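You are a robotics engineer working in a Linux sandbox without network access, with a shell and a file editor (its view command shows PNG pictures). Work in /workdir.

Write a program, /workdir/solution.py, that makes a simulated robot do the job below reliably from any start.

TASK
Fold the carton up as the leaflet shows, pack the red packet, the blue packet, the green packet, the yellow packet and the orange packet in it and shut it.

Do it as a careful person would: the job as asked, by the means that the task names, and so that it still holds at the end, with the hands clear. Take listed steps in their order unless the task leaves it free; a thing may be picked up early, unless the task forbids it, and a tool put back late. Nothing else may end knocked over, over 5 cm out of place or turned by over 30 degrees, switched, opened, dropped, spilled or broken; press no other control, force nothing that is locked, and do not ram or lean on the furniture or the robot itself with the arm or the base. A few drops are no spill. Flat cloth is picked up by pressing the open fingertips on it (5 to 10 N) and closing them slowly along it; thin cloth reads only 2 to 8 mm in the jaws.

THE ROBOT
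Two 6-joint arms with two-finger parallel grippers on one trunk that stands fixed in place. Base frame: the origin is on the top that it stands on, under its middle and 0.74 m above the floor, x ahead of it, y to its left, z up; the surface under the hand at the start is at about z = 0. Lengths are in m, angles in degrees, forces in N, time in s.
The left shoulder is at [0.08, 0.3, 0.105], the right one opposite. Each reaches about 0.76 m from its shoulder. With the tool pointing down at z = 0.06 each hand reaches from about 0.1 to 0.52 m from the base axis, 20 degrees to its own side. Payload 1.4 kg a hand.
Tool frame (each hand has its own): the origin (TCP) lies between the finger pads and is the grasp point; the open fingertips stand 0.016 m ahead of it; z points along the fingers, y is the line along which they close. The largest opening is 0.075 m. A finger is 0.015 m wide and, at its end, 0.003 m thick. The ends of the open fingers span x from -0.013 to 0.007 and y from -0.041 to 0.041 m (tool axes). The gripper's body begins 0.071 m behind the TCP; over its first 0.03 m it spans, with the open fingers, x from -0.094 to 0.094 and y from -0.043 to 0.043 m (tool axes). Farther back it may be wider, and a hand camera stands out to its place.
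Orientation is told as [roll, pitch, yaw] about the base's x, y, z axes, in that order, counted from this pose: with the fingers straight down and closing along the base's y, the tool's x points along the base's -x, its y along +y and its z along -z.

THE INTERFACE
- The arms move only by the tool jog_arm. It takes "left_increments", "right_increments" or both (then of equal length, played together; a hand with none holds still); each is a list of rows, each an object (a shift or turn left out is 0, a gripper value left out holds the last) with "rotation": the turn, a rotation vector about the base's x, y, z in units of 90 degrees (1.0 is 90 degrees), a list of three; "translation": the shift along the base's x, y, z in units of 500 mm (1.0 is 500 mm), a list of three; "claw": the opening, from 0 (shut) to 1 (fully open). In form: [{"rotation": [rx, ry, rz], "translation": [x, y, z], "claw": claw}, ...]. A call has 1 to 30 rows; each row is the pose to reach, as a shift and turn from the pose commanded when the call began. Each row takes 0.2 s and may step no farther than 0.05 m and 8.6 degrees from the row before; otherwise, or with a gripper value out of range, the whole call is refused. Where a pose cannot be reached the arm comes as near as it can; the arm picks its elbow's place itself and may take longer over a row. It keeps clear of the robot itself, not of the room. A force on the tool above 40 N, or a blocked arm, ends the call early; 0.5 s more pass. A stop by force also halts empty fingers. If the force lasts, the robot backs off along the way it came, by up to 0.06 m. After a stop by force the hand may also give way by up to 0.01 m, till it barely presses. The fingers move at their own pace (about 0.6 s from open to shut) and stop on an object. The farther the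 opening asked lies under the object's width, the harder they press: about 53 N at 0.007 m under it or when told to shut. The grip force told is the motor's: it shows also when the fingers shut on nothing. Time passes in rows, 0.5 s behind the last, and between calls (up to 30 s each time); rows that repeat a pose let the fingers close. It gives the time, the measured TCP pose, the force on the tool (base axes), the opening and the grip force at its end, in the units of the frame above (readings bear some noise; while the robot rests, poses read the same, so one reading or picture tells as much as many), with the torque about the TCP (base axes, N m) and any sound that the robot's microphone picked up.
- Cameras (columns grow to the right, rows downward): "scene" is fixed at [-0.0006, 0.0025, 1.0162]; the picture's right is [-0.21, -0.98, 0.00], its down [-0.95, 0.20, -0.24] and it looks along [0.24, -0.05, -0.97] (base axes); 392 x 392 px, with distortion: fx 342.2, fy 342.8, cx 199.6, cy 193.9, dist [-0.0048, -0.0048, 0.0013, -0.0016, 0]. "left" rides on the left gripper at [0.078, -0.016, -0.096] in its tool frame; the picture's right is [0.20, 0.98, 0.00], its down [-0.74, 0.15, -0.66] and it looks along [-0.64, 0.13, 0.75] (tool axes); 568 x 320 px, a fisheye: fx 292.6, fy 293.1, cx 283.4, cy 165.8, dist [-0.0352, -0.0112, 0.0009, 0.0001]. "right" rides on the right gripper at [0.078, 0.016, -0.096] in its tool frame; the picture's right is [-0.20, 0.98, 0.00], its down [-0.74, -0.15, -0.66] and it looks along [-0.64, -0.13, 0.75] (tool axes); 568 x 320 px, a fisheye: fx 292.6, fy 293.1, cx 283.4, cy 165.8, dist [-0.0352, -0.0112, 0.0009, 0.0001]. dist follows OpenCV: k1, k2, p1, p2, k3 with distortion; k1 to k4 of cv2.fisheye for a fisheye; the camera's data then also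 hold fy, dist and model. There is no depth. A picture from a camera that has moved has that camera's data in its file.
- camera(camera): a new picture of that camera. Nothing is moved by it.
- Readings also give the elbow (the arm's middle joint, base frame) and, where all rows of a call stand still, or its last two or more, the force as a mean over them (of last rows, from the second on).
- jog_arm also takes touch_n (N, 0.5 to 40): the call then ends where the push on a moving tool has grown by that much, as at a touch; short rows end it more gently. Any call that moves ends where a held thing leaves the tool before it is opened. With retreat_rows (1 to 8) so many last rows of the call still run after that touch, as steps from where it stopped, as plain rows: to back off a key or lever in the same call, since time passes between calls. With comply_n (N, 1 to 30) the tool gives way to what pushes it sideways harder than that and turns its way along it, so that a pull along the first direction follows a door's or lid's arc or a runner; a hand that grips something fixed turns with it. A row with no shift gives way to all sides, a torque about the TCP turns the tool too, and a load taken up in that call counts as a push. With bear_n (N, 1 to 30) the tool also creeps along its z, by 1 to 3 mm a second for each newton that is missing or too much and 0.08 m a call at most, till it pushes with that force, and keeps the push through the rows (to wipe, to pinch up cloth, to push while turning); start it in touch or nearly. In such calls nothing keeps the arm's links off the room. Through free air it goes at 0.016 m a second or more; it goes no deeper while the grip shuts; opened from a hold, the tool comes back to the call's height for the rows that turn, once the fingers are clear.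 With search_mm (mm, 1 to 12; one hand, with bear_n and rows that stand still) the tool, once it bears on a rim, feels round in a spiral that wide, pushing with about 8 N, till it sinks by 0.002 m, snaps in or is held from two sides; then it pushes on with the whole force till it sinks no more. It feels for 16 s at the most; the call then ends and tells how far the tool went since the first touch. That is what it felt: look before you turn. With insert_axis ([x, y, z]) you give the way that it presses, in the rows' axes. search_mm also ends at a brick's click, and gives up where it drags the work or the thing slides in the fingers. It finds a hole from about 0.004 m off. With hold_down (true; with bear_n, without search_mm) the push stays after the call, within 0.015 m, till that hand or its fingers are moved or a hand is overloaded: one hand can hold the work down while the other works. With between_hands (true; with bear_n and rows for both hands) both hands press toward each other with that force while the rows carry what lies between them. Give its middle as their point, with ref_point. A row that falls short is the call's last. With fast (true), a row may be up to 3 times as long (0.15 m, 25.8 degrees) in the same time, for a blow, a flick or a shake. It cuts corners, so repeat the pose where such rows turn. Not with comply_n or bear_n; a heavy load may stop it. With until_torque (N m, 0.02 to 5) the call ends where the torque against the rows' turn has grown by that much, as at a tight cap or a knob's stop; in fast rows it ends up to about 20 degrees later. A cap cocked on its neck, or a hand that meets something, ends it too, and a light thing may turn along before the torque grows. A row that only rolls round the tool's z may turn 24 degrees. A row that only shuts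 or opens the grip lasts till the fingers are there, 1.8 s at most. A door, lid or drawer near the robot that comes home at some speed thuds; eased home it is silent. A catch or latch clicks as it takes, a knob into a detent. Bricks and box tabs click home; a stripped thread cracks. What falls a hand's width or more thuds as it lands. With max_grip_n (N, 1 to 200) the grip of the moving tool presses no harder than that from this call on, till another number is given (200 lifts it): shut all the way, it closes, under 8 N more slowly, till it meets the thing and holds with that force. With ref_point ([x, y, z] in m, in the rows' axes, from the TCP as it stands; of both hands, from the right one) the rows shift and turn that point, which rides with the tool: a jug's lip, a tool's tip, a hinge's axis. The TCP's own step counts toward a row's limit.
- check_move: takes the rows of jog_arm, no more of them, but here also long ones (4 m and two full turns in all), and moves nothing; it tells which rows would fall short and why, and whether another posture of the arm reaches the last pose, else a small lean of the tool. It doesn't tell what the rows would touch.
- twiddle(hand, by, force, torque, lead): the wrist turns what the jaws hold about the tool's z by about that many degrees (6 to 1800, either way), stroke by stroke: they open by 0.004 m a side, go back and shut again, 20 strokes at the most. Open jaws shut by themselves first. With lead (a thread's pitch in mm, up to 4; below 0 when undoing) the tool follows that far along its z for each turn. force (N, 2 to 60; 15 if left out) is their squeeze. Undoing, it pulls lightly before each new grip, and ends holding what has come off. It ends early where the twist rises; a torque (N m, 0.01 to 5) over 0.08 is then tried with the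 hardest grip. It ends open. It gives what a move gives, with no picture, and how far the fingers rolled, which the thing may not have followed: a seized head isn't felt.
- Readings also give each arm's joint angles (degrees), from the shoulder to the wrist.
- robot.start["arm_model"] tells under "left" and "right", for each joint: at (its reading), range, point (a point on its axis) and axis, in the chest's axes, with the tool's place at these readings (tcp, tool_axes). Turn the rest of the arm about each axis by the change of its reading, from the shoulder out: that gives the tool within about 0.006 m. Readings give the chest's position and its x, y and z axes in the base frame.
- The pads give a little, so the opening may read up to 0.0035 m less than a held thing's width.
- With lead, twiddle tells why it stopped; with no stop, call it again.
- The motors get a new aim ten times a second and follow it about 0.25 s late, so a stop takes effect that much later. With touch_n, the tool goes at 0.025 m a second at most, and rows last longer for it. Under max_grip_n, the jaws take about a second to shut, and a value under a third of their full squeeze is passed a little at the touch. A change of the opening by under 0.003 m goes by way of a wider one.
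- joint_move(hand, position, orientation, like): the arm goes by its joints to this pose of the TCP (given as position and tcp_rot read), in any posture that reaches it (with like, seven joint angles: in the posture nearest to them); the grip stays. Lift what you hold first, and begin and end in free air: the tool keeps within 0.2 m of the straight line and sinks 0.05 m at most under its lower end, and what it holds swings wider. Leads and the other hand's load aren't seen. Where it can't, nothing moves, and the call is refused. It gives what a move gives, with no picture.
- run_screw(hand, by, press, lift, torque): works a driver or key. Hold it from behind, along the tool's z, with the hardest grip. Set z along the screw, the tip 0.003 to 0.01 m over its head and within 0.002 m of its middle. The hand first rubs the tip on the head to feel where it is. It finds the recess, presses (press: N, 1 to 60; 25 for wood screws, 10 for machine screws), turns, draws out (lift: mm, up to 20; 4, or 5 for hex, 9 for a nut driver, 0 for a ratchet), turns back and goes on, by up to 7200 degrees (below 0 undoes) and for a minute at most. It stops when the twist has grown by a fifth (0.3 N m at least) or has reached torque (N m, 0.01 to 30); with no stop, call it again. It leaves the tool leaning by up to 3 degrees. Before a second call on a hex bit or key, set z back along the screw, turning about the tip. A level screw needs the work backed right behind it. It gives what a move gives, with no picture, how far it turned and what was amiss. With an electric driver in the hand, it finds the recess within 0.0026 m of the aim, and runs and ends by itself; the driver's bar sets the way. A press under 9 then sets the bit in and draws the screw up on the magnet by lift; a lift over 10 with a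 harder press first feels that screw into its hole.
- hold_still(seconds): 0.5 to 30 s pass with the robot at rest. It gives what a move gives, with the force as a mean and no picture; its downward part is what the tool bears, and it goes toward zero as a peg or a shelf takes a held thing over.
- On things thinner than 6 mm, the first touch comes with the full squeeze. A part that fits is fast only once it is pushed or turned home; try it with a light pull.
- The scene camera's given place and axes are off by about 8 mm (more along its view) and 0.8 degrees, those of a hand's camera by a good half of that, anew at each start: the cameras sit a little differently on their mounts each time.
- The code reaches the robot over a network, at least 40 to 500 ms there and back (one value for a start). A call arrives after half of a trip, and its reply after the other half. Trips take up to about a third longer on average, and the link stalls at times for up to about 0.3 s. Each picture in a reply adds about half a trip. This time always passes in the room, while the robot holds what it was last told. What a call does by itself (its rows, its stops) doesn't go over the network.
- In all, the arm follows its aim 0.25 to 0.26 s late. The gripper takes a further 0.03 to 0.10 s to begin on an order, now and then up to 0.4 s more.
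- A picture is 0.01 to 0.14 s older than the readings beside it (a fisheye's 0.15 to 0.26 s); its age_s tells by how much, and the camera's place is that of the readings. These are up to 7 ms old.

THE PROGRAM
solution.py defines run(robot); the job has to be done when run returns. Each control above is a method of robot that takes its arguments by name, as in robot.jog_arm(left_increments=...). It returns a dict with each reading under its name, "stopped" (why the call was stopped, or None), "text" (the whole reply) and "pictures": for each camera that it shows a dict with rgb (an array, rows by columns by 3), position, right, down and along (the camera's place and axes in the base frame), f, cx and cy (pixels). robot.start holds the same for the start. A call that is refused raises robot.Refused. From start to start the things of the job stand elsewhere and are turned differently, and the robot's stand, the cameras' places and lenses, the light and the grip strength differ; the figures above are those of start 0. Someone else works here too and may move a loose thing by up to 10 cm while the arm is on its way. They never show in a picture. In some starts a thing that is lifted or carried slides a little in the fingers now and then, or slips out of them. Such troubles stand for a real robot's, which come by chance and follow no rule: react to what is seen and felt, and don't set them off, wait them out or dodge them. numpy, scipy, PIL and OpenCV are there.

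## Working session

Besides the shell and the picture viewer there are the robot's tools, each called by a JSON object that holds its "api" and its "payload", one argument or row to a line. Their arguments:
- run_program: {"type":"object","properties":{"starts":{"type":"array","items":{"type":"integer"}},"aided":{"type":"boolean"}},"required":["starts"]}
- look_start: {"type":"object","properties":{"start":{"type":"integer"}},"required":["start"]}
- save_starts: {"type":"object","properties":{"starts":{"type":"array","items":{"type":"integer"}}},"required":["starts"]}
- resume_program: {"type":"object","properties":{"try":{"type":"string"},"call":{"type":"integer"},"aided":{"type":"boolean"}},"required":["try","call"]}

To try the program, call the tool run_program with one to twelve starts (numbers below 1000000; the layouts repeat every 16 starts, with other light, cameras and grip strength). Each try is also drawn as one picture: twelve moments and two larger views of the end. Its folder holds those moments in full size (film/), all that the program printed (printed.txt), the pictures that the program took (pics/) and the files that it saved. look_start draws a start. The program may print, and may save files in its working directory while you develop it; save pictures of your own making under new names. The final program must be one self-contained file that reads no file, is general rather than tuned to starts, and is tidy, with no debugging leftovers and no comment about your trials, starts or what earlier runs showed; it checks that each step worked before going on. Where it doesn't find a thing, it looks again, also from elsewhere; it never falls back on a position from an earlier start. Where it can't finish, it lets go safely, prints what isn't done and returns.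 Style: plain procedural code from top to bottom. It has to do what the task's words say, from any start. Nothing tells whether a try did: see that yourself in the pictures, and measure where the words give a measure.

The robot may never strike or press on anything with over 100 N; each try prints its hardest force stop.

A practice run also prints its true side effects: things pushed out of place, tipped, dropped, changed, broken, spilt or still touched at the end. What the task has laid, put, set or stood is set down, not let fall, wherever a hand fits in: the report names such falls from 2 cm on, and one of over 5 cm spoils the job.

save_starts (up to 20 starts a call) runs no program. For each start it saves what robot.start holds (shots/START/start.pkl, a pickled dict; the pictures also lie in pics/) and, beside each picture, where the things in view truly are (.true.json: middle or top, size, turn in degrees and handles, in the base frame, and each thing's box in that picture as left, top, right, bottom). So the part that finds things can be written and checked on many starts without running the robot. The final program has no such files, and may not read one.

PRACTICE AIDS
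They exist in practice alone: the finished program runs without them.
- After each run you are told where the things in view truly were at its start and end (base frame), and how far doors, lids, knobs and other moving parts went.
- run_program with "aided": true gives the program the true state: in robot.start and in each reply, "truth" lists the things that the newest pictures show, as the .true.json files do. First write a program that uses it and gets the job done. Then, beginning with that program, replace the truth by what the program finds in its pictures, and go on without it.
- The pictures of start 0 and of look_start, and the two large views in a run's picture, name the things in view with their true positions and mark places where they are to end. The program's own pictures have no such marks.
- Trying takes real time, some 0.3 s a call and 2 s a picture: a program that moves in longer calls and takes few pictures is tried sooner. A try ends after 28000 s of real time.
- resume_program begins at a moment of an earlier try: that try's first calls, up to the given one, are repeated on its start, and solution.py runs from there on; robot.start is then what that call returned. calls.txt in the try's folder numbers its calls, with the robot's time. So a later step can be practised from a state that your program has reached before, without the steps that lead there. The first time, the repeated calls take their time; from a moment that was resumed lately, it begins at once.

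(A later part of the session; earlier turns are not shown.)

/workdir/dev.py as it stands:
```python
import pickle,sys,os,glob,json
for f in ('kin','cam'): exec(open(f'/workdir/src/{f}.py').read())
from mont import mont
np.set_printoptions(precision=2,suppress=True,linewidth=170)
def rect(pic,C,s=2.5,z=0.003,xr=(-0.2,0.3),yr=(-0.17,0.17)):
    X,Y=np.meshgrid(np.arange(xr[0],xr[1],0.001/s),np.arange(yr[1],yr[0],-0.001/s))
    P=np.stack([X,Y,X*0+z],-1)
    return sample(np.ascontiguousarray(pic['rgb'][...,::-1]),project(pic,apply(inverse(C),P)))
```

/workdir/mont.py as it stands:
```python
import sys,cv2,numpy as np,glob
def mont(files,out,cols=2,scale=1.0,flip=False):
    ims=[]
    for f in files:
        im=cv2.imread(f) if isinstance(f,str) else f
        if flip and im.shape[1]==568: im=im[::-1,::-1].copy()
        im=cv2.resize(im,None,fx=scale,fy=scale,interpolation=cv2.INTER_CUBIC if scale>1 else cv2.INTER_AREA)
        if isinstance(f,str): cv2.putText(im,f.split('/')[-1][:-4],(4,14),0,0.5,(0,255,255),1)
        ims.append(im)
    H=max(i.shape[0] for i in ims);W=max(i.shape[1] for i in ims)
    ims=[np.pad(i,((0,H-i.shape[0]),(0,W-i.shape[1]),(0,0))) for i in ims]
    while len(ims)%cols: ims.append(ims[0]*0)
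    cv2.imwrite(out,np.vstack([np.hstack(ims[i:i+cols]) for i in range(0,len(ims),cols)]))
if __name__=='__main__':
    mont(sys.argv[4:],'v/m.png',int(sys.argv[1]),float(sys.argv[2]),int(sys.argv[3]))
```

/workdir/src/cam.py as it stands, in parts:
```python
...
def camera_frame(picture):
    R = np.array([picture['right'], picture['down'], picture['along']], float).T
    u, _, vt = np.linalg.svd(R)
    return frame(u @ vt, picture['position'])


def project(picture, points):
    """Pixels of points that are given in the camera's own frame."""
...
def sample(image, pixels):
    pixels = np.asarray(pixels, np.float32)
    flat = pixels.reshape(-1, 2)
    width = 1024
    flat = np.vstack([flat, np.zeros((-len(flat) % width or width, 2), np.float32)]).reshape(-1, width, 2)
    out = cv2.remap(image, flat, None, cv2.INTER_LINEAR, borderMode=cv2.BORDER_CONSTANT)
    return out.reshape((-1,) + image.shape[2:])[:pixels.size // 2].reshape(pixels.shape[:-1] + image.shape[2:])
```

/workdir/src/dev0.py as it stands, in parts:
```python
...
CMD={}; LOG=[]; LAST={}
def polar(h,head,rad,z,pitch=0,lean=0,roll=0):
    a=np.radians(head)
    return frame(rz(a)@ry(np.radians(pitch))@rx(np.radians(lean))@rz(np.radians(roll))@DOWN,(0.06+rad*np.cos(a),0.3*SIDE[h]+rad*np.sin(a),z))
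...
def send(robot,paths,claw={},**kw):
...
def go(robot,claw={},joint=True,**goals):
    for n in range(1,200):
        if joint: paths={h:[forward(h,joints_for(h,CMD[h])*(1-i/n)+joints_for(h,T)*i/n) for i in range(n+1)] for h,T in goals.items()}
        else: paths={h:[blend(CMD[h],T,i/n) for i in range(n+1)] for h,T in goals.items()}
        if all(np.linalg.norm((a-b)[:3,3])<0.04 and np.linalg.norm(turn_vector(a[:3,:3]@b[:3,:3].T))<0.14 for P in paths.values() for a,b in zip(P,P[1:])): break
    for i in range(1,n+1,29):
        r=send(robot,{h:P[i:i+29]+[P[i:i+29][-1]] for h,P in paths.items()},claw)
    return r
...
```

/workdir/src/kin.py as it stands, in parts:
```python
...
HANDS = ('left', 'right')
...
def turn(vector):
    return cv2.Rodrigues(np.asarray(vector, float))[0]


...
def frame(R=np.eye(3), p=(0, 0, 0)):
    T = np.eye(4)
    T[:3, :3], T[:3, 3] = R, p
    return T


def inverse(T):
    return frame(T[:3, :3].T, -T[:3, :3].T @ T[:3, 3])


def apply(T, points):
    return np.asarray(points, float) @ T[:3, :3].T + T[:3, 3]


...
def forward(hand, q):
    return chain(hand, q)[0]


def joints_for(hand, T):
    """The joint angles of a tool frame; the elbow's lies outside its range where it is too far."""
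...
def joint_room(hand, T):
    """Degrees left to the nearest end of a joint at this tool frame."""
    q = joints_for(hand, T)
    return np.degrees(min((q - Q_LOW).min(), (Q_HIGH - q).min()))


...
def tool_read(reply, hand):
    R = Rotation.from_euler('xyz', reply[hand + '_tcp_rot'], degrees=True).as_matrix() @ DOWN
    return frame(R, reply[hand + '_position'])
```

```bash
cd /workdir; R=$(ls -d runs/* | tail -1); tail -n 48 $R/printed.txt | cut -c1-200;  python3 mont.py 5 1 1 $(ls $R/pics/*scene.png | tail -n +2)
```

```text
left 13 real 4.4 dq [-11.8   5.1  -5.3   0.2  -0.   78.2] err [ 0.5 -0.9  1.1  0.5 -0.3 -1. ] [-6.6 -3.5 -0.1] [-3.3, -0.2, -2.2] None
left 11 real 4.6 dq [-82.  -10.3  21.5 -11.2   0.  -17. ] err [ 0.2  0.7 -0.4  1.1 -0.9  0.8] [-3.   1.3  0.1] [1.8, -3.6, 1.2] None
left 4 real 2.1 dq [-10.   21.7 -23.7   2.   -0.   -0. ] err [-0.2 -1.2  1.8 -1.1 -0.6  0.2] [-4.   1.8 -1.5] [-1.3, 3.6, -2.0] None
left 3 real 1.7 dq [  0.    2.5  10.7 -13.1  -0.    0. ] err [-0.3 -1.   0.1  0.7 -0.6  0.1] [-3.8  0.5  5. ] [1.0, -0.9, 1.2] None
[0.2062, 0.0407, 0.045] [0.04, 0.05, -0.03]
left 2 real 2.5 dq [ 0.   0.7  1.5 -2.2  0.  -0. ] err [-0.2 -1.1 -0.4  0.6 -0.6  0.1] [-1.7 -2.2  7.3] [0.5, -0.8, 2.2] None
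[0.2083, 0.038, 0.0373] [0.03, 0.07, -0.01]
left 2 real 1.7 dq [ 0.   0.8  1.4 -2.1  0.   0. ] err [-0.1 -1.1 -0.6  0.9 -0.6  0.1] [-1.5 -2.2  7.9] [0.3, -0.3, 1.3] None
[0.2085, 0.038, 0.0279] [0.06, 0.09, -0.02]
left 2 real 1.7 dq [ 0.   0.8  1.3 -2.1 -0.  -0. ] err [-0.1 -1.3 -0.8  1.5 -0.6  0.1] [-1.9 -1.6 10.3] [-0.9, 0.1, 5.5] None
[0.2081, 0.0386, 0.0203] [0.09, 0.02, 0.0]
left 2 real 2.5 dq [ 0.   0.9  1.2 -2.1 -0.   0. ] err [-0.1 -2.2 -2.   3.6 -0.6  0.1] [-1.7 -1.5 19.9] [-0.1, -2.1, 11.5] None
[0.2083, 0.0387, 0.0199] [0.09, 0.03, 0.02]
left 2 real 2.2 dq [ 0.   1.   1.1 -2.1 -0.   0. ] err [-0.1 -3.1 -3.1  5.6 -0.6  0.1] [-1.5 -1.7 29.6] [0.3, -1.3, 17.4] None
[0.2085, 0.0385, 0.0196] [0.08, 0.04, 0.0]
left 2 real 2.8 dq [ 0.   1.1  1.  -2.1 -0.   0. ] err [-0.1 -4.3 -3.7  7.3 -0.6  0. ] [-2.  -1.  38.4] [0.0, -1.7, 24.6] None
[0.208, 0.0392, 0.0184] [0.18, 0.04, -0.01]
left 2 real 2.2 dq [ 0.  -0.1 -5.   5.1 -0.  -0. ] err [-0.  -3.1 -0.4  3.9 -0.6  0.1] [-6.1  6.9 19.9] [-3.0, 3.4, 10.4] None
[0.2089, 0.0384, 0.0199] [-0.05, -0.08, -0.04]
left 2 real 1.9 dq [ 0.   2.  -2.9  0.9  0.   0. ] err [-0.  -3.4  0.5  5.1 -0.6  0.1] [-10.8  15.1  19.8] [-4.5, 4.9, 10.4] None
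[0.2092, 0.038, 0.0198] [-0.05, -0.01, 0.01]
left 2 real 2.0 dq [ 0.  2. -3.  1. -0.  0.] err [-0.  -3.   0.6  6.8 -0.6  0. ] [-15.3  22.6  19.8] [-4.6, 5.6, 10.1] None
[0.2097, 0.0368, 0.0198] [-0.04, -0.03, 0.01]
left 2 real 2.6 dq [ 0.   4.1 -6.3  2.3  0.   0. ] err [ 0.  -2.6  0.8  8.7 -0.6  0.1] [-19.7  30.9  20.3] [-5.4, 5.8, 8.7] None
[0.2153, 0.0278, 0.0203] [0.04, 0.0, -0.03]
left 2 real 4.0 dq [ 0.   4.2 -6.8  2.6  0.  -0. ] err [ 0.  -2.8  1.2  7.9 -0.6  0.1] [-18.6  29.2  20.2] [-4.9, 7.1, 8.3] None
[0.2264, 0.0088, 0.0202] [0.03, -0.06, 0.0]
left 2 real 2.8 dq [ 0.  -4.2  6.8 -2.6 -0.   0. ] err [-0.  -1.3 -2.   7.  -0.6  0.1] [-9.6 12.7 20.4] [1.3, -2.7, 12.4] None
[0.2254, 0.0096, 0.0204] [0.07, 0.01, 0.03]
left 2 real 2.9 dq [ 0.  -4.1  6.3 -2.3 -0.  -0. ] err [-0.1 -1.4 -2.9  3.9 -0.6  0.1] [-0.8 -3.5 20.3] [1.6, -3.7, 13.0] None
[0.2242, 0.0107, 0.0203] [0.03, 0.04, -0.01]
left 2 real 2.4 dq [ 0.  -4.   5.9 -2.  -0.   0. ] err [-0.2 -2.  -2.9 -0.1 -0.6  0. ] [  8.1 -19.3  20.7] [3.2, -4.5, 12.8] None
[0.2231, 0.0122, 0.0207] [0.1, 0.06, -0.01]
left 2 real 2.4 dq [ 0.  -3.9  5.6 -1.7  0.   0. ] err [-0.1 -1.9 -3.6 -3.1 -0.6  0. ] [ 17.1 -33.9  21. ] [2.8, -5.4, 11.7] None
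[0.2221, 0.015, 0.021] [0.05, 0.04, 0.04]
left 2 real 2.7 dq [ 3. -0.  0.  0. -0. -0.] err [-1.3 -2.2 -3.1 -3.5 -3.2 -0.3] [  6.2 -40.1  20.9] [0.3, -7.4, 12.9] None
[0.2241, 0.0167, 0.0209] [0.04, 0.05, -0.08] [([0.227, -0.114, 0.002], -57.0)]
left 2 real 2.6 dq [ 3. -0.  0.  0.  0.  0.] err [-1.6 -2.1 -2.9 -3.2 -5.3 -1.1] [ -0.3 -42.5  20.4] [-0.8, -7.4, 12.1] None
[0.2302, 0.0229, 0.0204] [-0.05, 0.06, -0.01] [([0.23, -0.108, 0.002], -58.0)]
left 2 real 2.8 dq [ 3.  0.  0.  0. -0.  0.] err [-1.7 -2.2 -2.8 -2.3 -6.  -1.3] [ -3.4 -40.4  20.3] [-2.5, -5.9, 10.8] None
[0.2391, 0.0342, 0.0203] [-0.11, 0.1, 0.02] [([0.235, -0.098, 0.002], -59.0)]
left 2 real 2.8 dq [ 6.  0.  0.  0. -0. -0.] err [-1.7 -2.1 -2.5 -1.3 -6.6 -1.7] [ -4.8 -37.5  19.6] [-1.0, -6.5, 11.5] None
[0.2603, 0.0574, 0.0196] [0.01, 0.18, 0.01] [([0.245, -0.074, 0.002], -62.0)]
left 2 real 2.9 dq [ 5.  0.  0.  0.  0. -0.] err [-1.4 -2.1 -2.3 -0.4 -6.5 -1.9] [ -3.8 -32.7  18.9] [-2.1, -4.2, 9.8] None
[0.2784, 0.0809, 0.0189] [-0.11, 0.08, 0.05] [([0.255, -0.052, 0.002], -65.0)]
left 2 real 3.8 dq [ 5.  0. -0.  0.  0.  0.] err [-1.6 -2.  -2.2  0.4 -6.5 -2. ] [ -4.9 -32.   18.9] [-0.5, -5.6, 11.5] None
[0.2927, 0.1017, 0.0189] [-0.04, 0.14, 0.02] [([0.264, -0.032, 0.002], -66.0)]
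left 6 real 3.4 dq [-25.   -3.7 -18.8  22.5  -0.   -0. ] err [ 0.   1.1  1.9 -1.4 -0.6 -0.8] [ -3.4   1.6 -13.4] [-0.9, 1.0, -2.1] None
```

View /workdir/v/m.png

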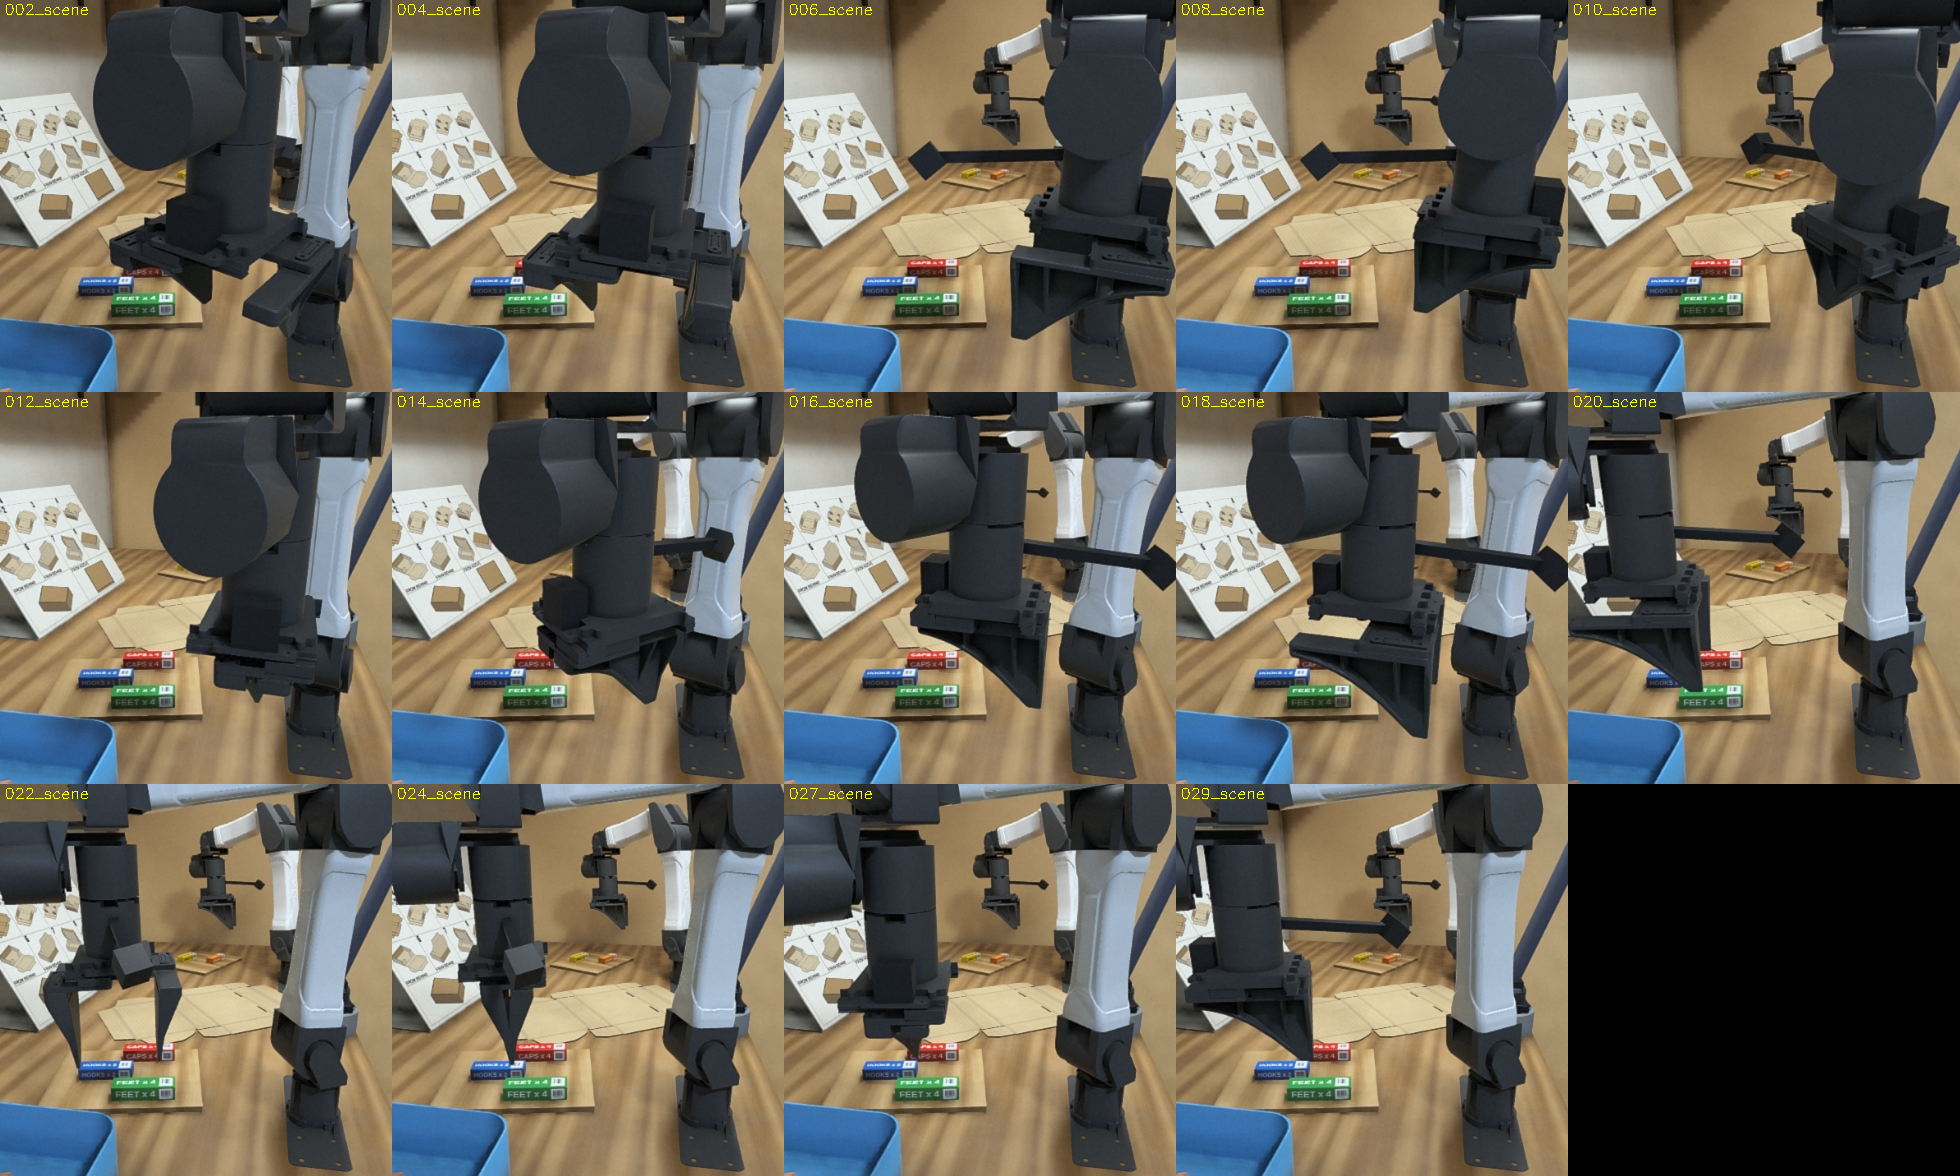

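```bash
cd /workdir; cat > t8.py <<'E'
from dev import *
L=[l for l in pickle.load(open('runs/004_start7/log.pkl','rb')) if l[0]=='pic']
ims=[]
s=2.2
for k,pl,c in ((8,'y',.040),(2,'y',-.040),(7,'y',0.0),(10,'x',0.005),(11,'x',0.005),(13,'y',0.0)):
    l=L[k];pic=l[2];T=inverse(camera_frame(pic))@tool_read(l[3],'left')
    A,Z=np.meshgrid(np.arange(-170,110,1/s)/1000,np.arange(-260,40,1/s)/1000)
    P=np.stack([A,A*0+c,Z],-1) if pl=='y' else np.stack([A*0+c,A,Z],-1)
    print(inverse(T)[:3,3])
    v=sample(((pic['rgb'][...,::-1]/255.)**0.5*255).astype(np.uint8),project(pic,apply(T,P))).copy()
    for x in range(-170,110,10):
        for z in range(-260,40,10): cv2.circle(v,(int(round((x+170)*s)),int(round((z+260)*s))),(3 if x==z==0 else 2) if x%50==0 and z%50==0 else 0,(0,0,255),-1)
    ims.append(v)
mont(ims,'v/m.png',3)
E
python3 t8.py
```

```text
[ 0.01  0.31 -0.19]
[-0.02 -0.31 -0.18]
[ 0.    0.31 -0.19]
[ 0.38  0.01 -0.19]
[ 0.38  0.   -0.19]
[ 0.02  0.38 -0.19]
```

View /workdir/v/m.png

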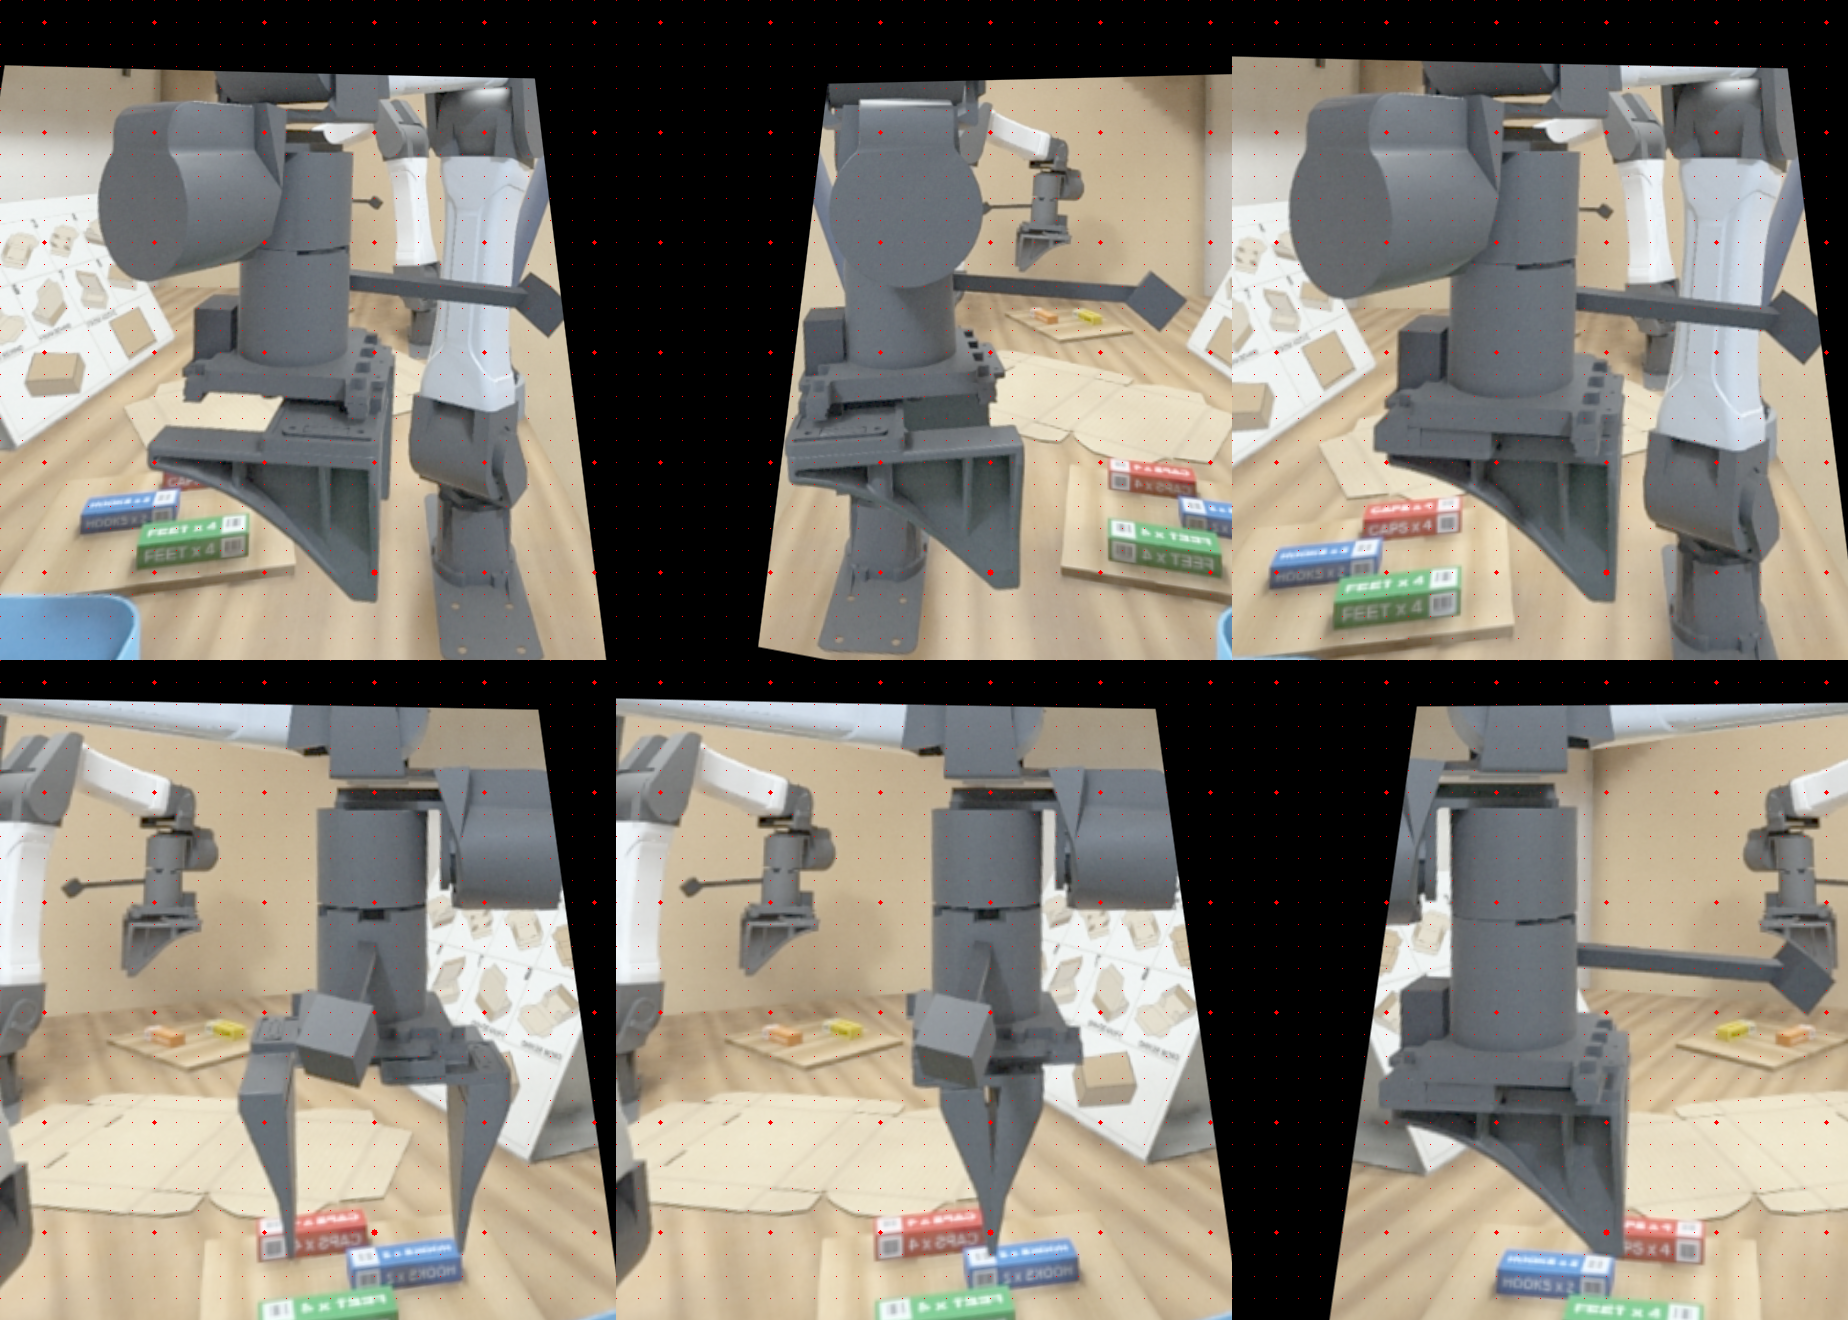

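```bash
cd /workdir; cat > t9.py <<'E'
from dev import *
from scipy.optimize import least_squares
from scipy.ndimage import gaussian_filter1d
def fr(x): return frame(turn(np.radians(x[3:])),np.array(x[:3])/1000)
M={'left':fr([78.2,-16.27,-96.15,-34.35,-27.95,74.67]),'right':fr([78.2,16.27,-96.15,-29.5,-36.25,96.8])}
pics=[(h,pickle.load(open(f'shots/{i}/start.pkl','rb'))['pictures'][h]) for i in range(16) for h in HANDS]
g=np.array([-25,-3,6,39.5,42.5,-8,52,6.,-35])
def poly(g): return np.array([(g[0],37.5,-10),(g[1],37.5,16),(g[2],37.5,16),(g[2],g[3],16),(g[2],g[4],g[5]),(g[2],g[6],-30)])
N=[12,8,2,12,12]
def pts(g):
    p=poly(g);P=[];D=[]
    for s in (1,-1):
        for a,b,n in zip(p,p[1:],N):
            for i in range(n): P.append((a+(b-a)*(i+.5)/n)*(1,s,1));D.append((b-a)*(1,s,1)*s)
    return np.array(P)/1000,np.array(D)/1000
X=np.zeros((32,6))
def cam(h,x): return inverse(frame(turn(np.radians(x[3:]))@M[h][:3,:3],M[h][:3,3]+x[:3]/1000))
gs=[cv2.GaussianBlur(p['rgb'][...,0].astype(np.float32),(0,0),0.6) for h,p in pics]
for rnd,s in enumerate((30,20,15,10,8,6,4,3,3,3,3)):
    P,D=pts(g);obs=[]
    for (h,pic),x,im in zip(pics,X,gs):
        Ci=cam(h,x);u=project(pic,apply(Ci,P));t=project(pic,apply(Ci,P+D*1e-3))-u
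        n=np.c_[-t[:,1],t[:,0]];n/=np.linalg.norm(n,axis=1)[:,None];o=np.arange(-s,s+.1,0.25)
        I=sample(im,u[:,None]+n[:,None]*o[None,:,None]); r=gaussian_filter1d(I,2,axis=1,order=1)*4*float(sys.argv[1])
        k=r.argmax(1);good=r.max(1)>8
        obs.append((good,(u+n*o[k][:,None])[good],n[good]))
    def res(v):
        P,_=pts(v[:9]);XX=v[9:].reshape(-1,6)
        return np.concatenate([((project(pic,apply(cam(h,x),P[gd]))-u)*n).sum(1)/.3 for (h,pic),x,(gd,u,n) in zip(pics,XX,obs)]+[(XX/[3,3,3,.3,.3,.3]).ravel(),(v[:9]-g)*(10 if rnd<3 else 0.01)])
    x0=np.r_[g,X.ravel()]
    r0=res(x0);J=np.stack([(res(x0+e*1e-3)-r0)/1e-3 for e in np.eye(len(x0))],1);dx=0*x0
    for _ in range(10):
        e=r0+J@dx;w=1/(1+(e/s)**2);w[-201:]=1;dx=-np.linalg.solve(J.T@(J*w[:,None]),J.T@(w*r0))
    g=(x0+dx)[:9];X=(x0+dx)[9:].reshape(-1,6)
    print(len(e),np.median(abs(e))*.3,g)
print(X[:6],X.mean(0),X.std(0),X[::2].mean(0),X[1::2].mean(0))
ims=[]
for (h,pic),x in list(zip(pics,X))[:8]:
    s=2;v=cv2.resize(pic['rgb'][...,::-1],None,fx=s,fy=s,interpolation=cv2.INTER_CUBIC)
    for u in project(pic,apply(cam(h,x),pts(g)[0])): cv2.circle(v,tuple(((u+.5)*s-.5).round().astype(int)),1,(0,255,0),-1)
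    ims.append(v[180:520,240:900])
mont(ims,'v/m.png',2)
E
time python3 t9.py 1
```

```text
1512 2.1863578367886287 [-23.21   8.18  -6.22  33.01  26.83 -12.23  58.79   6.   -35.  ]
1602 1.1881835900239424 [-14.97  10.24 -15.66  33.67  27.11 -18.9   58.5    6.   -35.  ]
1538 0.9489492949858208 [-10.49   8.81 -17.9   35.34  28.03 -22.49  58.27   6.   -35.  ]
1395 0.7201469478338831 [ 12.87  30.13   2.45  37.07  28.09 -29.82  50.65   6.   -35.  ]
1285 0.6205788714016003 [  10.58   30.78    2.74   36.9    26.91  -37.16 -950.4     6.    -35.  ]
1214 0.5610634275049455 [  12.87   22.33    0.94   36.88   27.52  -36.95 -699.4     6.    -35.  ]
1308 0.5062177639837525 [  14.19   18.19   -0.24   37.08   27.5   -38.58 -379.04    6.    -35.  ]
1399 0.4044978110554791 [  15.7    15.02   -0.66   37.12   27.81  -37.78 -315.82    6.    -35.  ]
1517 0.4128236195466317 [  16.24   13.26   -2.2    37.42   28.04  -37.81 -247.67    6.    -35.  ]
1649 0.39653007423750863 [  17.37   12.28   -5.86   38.18   29.31  -34.89 -204.06    6.    -35.  ]
1700 0.362852469448031 [ 17.82  12.15  -8.71  38.62  30.33 -33.46 -74.53   6.   -35.  ]
[[-2.08  4.46 -3.69  3.28 -0.62 -0.39]
 [ 7.37 -7.11 -9.02 -2.87  0.37 -0.02]
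 [-2.79  7.64  5.27  2.61 -0.98  0.75]
 [-1.38 -6.75 -3.   -3.46 -0.21 -0.15]
 [ 2.    6.96  0.31  3.19 -0.12  0.81]
 [ 2.11  4.1  -2.03 -0.47  0.1   0.2 ]] [-0.   -0.15 -1.19 -0.09 -0.31 -0.13] [3.39 7.27 6.39 2.63 0.37 0.58] [-1.21  6.5  -1.81  2.41 -0.49  0.08] [ 1.21 -6.8  -0.56 -2.6  -0.12 -0.34]
real	0m8.846s
user	0m10.029s
sys	0m0.193s
```

```bash
cd /workdir; time python3 t9.py -1
```

```text
2876 0.3334933660646663 [-25.05  -4.12   7.19  40.67  44.67  -8.02  53.31   6.   -35.  ]
2940 0.19267943235747834 [-24.82  -4.44   7.29  40.34  44.72  -9.23  53.34   6.   -35.  ]
2937 0.19983488434612073 [-24.81  -4.47   7.32  40.27  44.88  -9.78  53.29   6.   -35.  ]
2935 0.18586936758039976 [-24.47  -4.     7.86  40.22  45.01 -10.41  53.21   6.   -35.  ]
2930 0.20152813442197107 [-24.43  -3.98   7.93  40.21  45.05 -10.56  53.21   6.   -35.  ]
2923 0.1992047385679451 [-24.51  -3.94   7.97  40.2   45.07 -10.65  53.2    6.   -35.  ]
2914 0.181609245598514 [-24.56  -3.94   7.95  40.21  45.07 -10.75  53.14   6.   -35.  ]
2909 0.12340073700707793 [-24.62  -3.91   7.96  40.2   45.06 -10.83  53.09   6.   -35.  ]
2909 0.11278766995830594 [-24.64  -3.92   7.95  40.19  45.05 -10.82  53.08   6.   -35.  ]
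2905 0.10617796196488466 [-24.63  -3.92   7.95  40.2   45.06 -10.82  53.09   6.   -35.  ]
2907 0.08516897278466133 [-24.61  -3.92   7.96  40.19  45.05 -10.83  53.07   6.   -35.  ]
[[ 1.16 -1.52  3.89  0.19  0.16  0.07]
 [ 6.54 -0.29 -8.02 -0.21  0.25  0.55]
 [-5.32  0.89  6.03 -0.19 -0.62 -0.01]
 [-3.59  0.73 -1.74 -0.28 -0.01  0.37]
 [ 0.82 -0.96  2.35  0.02 -0.36 -0.09]
 [ 5.5   3.17 -2.   -0.34  0.09 -0.64]] [ 0.   -0.1   0.35  0.03  0.09 -0.03] [3.42 2.7  5.64 0.79 0.51 0.6 ] [-0.43  0.59  1.39 -0.07  0.01 -0.03] [ 0.43 -0.79 -0.69  0.14  0.17 -0.03]
real	0m9.416s
user	0m11.053s
sys	0m0.125s
```

View /workdir/v/m.png

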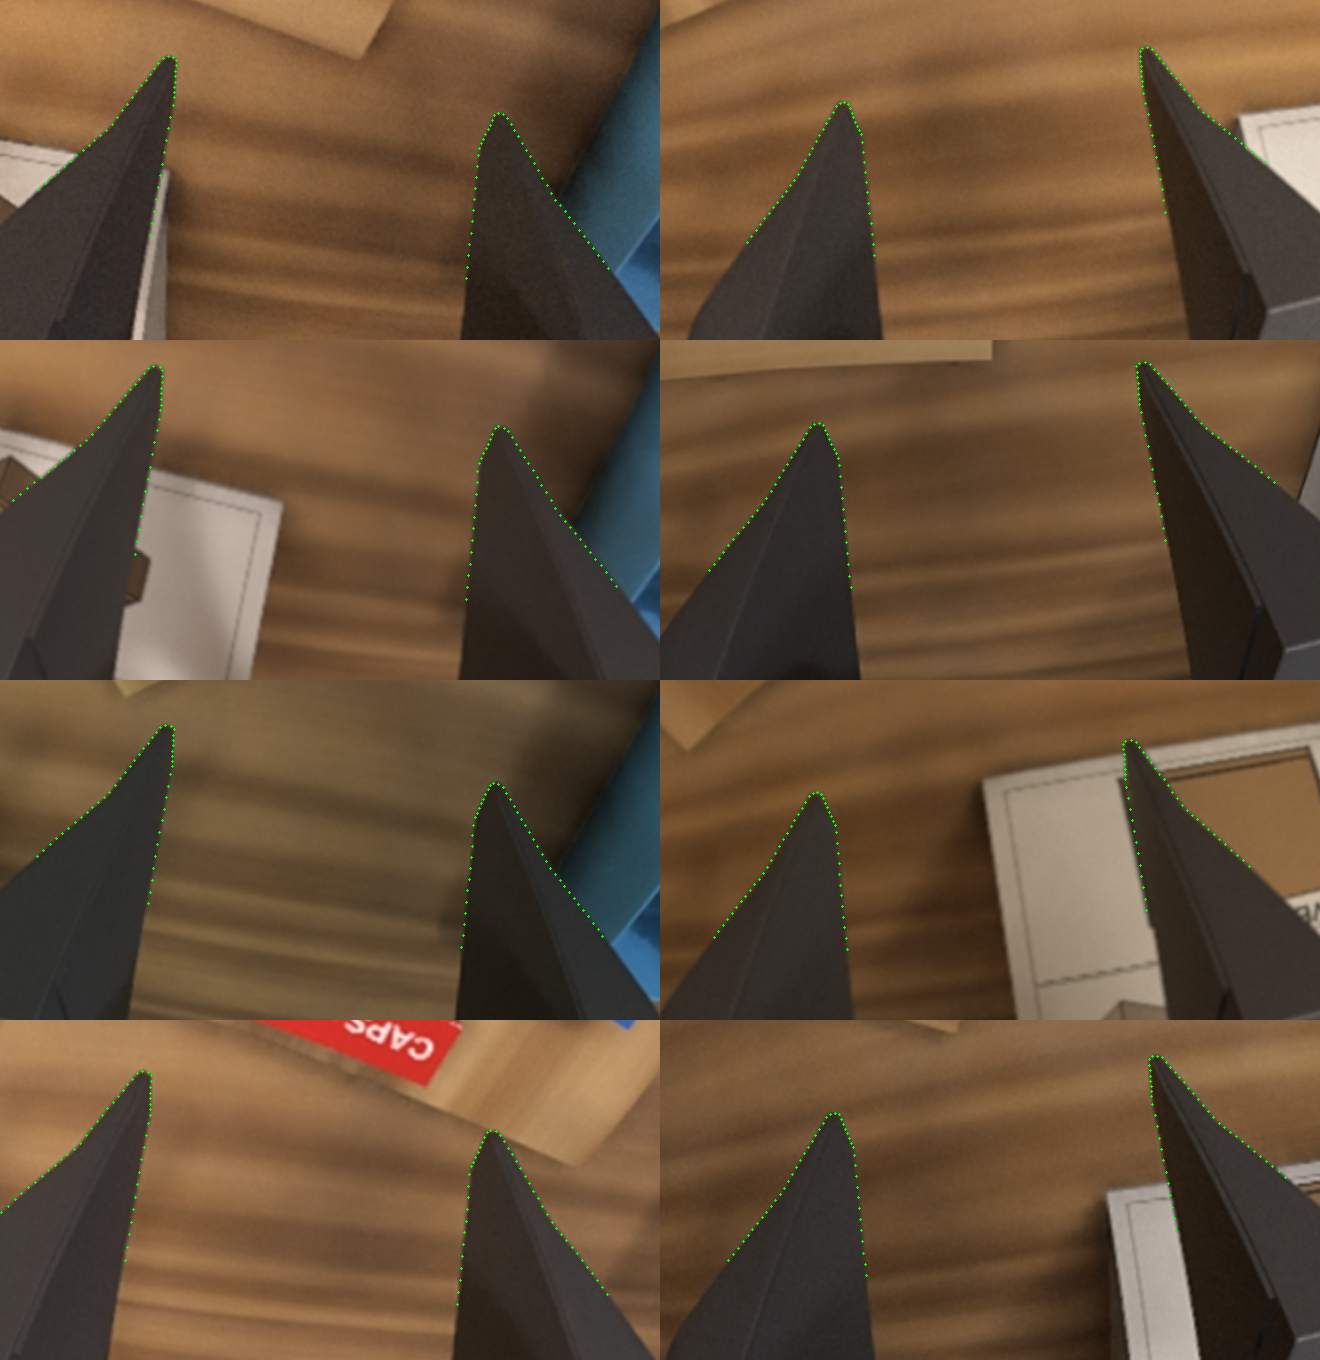

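```bash
cd /workdir; cat > src/e3.py <<'E'
def main(robot):
    rng=np.random.default_rng(1)
    for k in range(10):
        while True:
            v=(rng.uniform(-15,15),rng.uniform(.18,.42),rng.uniform(.1,.16),rng.uniform(-55,0),rng.uniform(-30,30),rng.uniform(-90,90))
            G={'left':polar('left',100+v[0],*v[1:]),'right':polar('right',60+v[0]*.3,*v[1:])}
            if all(joint_room(h,G[h])>10 for h in HANDS): break
        if k==0: go(robot,left=polar('left',0,.25,.2,-25)); go(robot,left=polar('left',100,.25,.2,-25))
        go(robot,**G)
        for j in range(5):
            dq=np.radians(rng.uniform(1,3.5,6)*rng.choice([-1,1],6)*[1,1,1,1.5,1.5,1.5]) if j%2==0 else -dq
            n=(3,3,6,6,3)[j]
            P={}
            for h in HANDS:
                q0=joints_for(h,CMD[h]);q1=joints_for(h,G[h])+dq
                P[h]=[forward(h,q0+(q1-q0)*min(1,(i+1)/n)) for i in range(n+1)]
            send(robot,P)
        if k%3==0:
            r=robot.hold_still(seconds=2)
            for h in HANDS: print('still',np.degrees(joints_for(h,tool_read(r,h))-joints_for(h,CMD[h])))
    print('.\n'*1500)
E
cat src/kin.py src/dev0.py src/e3.py > solution.py; sed -i "s/print('.\\\\n'\*1500)/pass/" solution.py
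```

```text
(no output)
```

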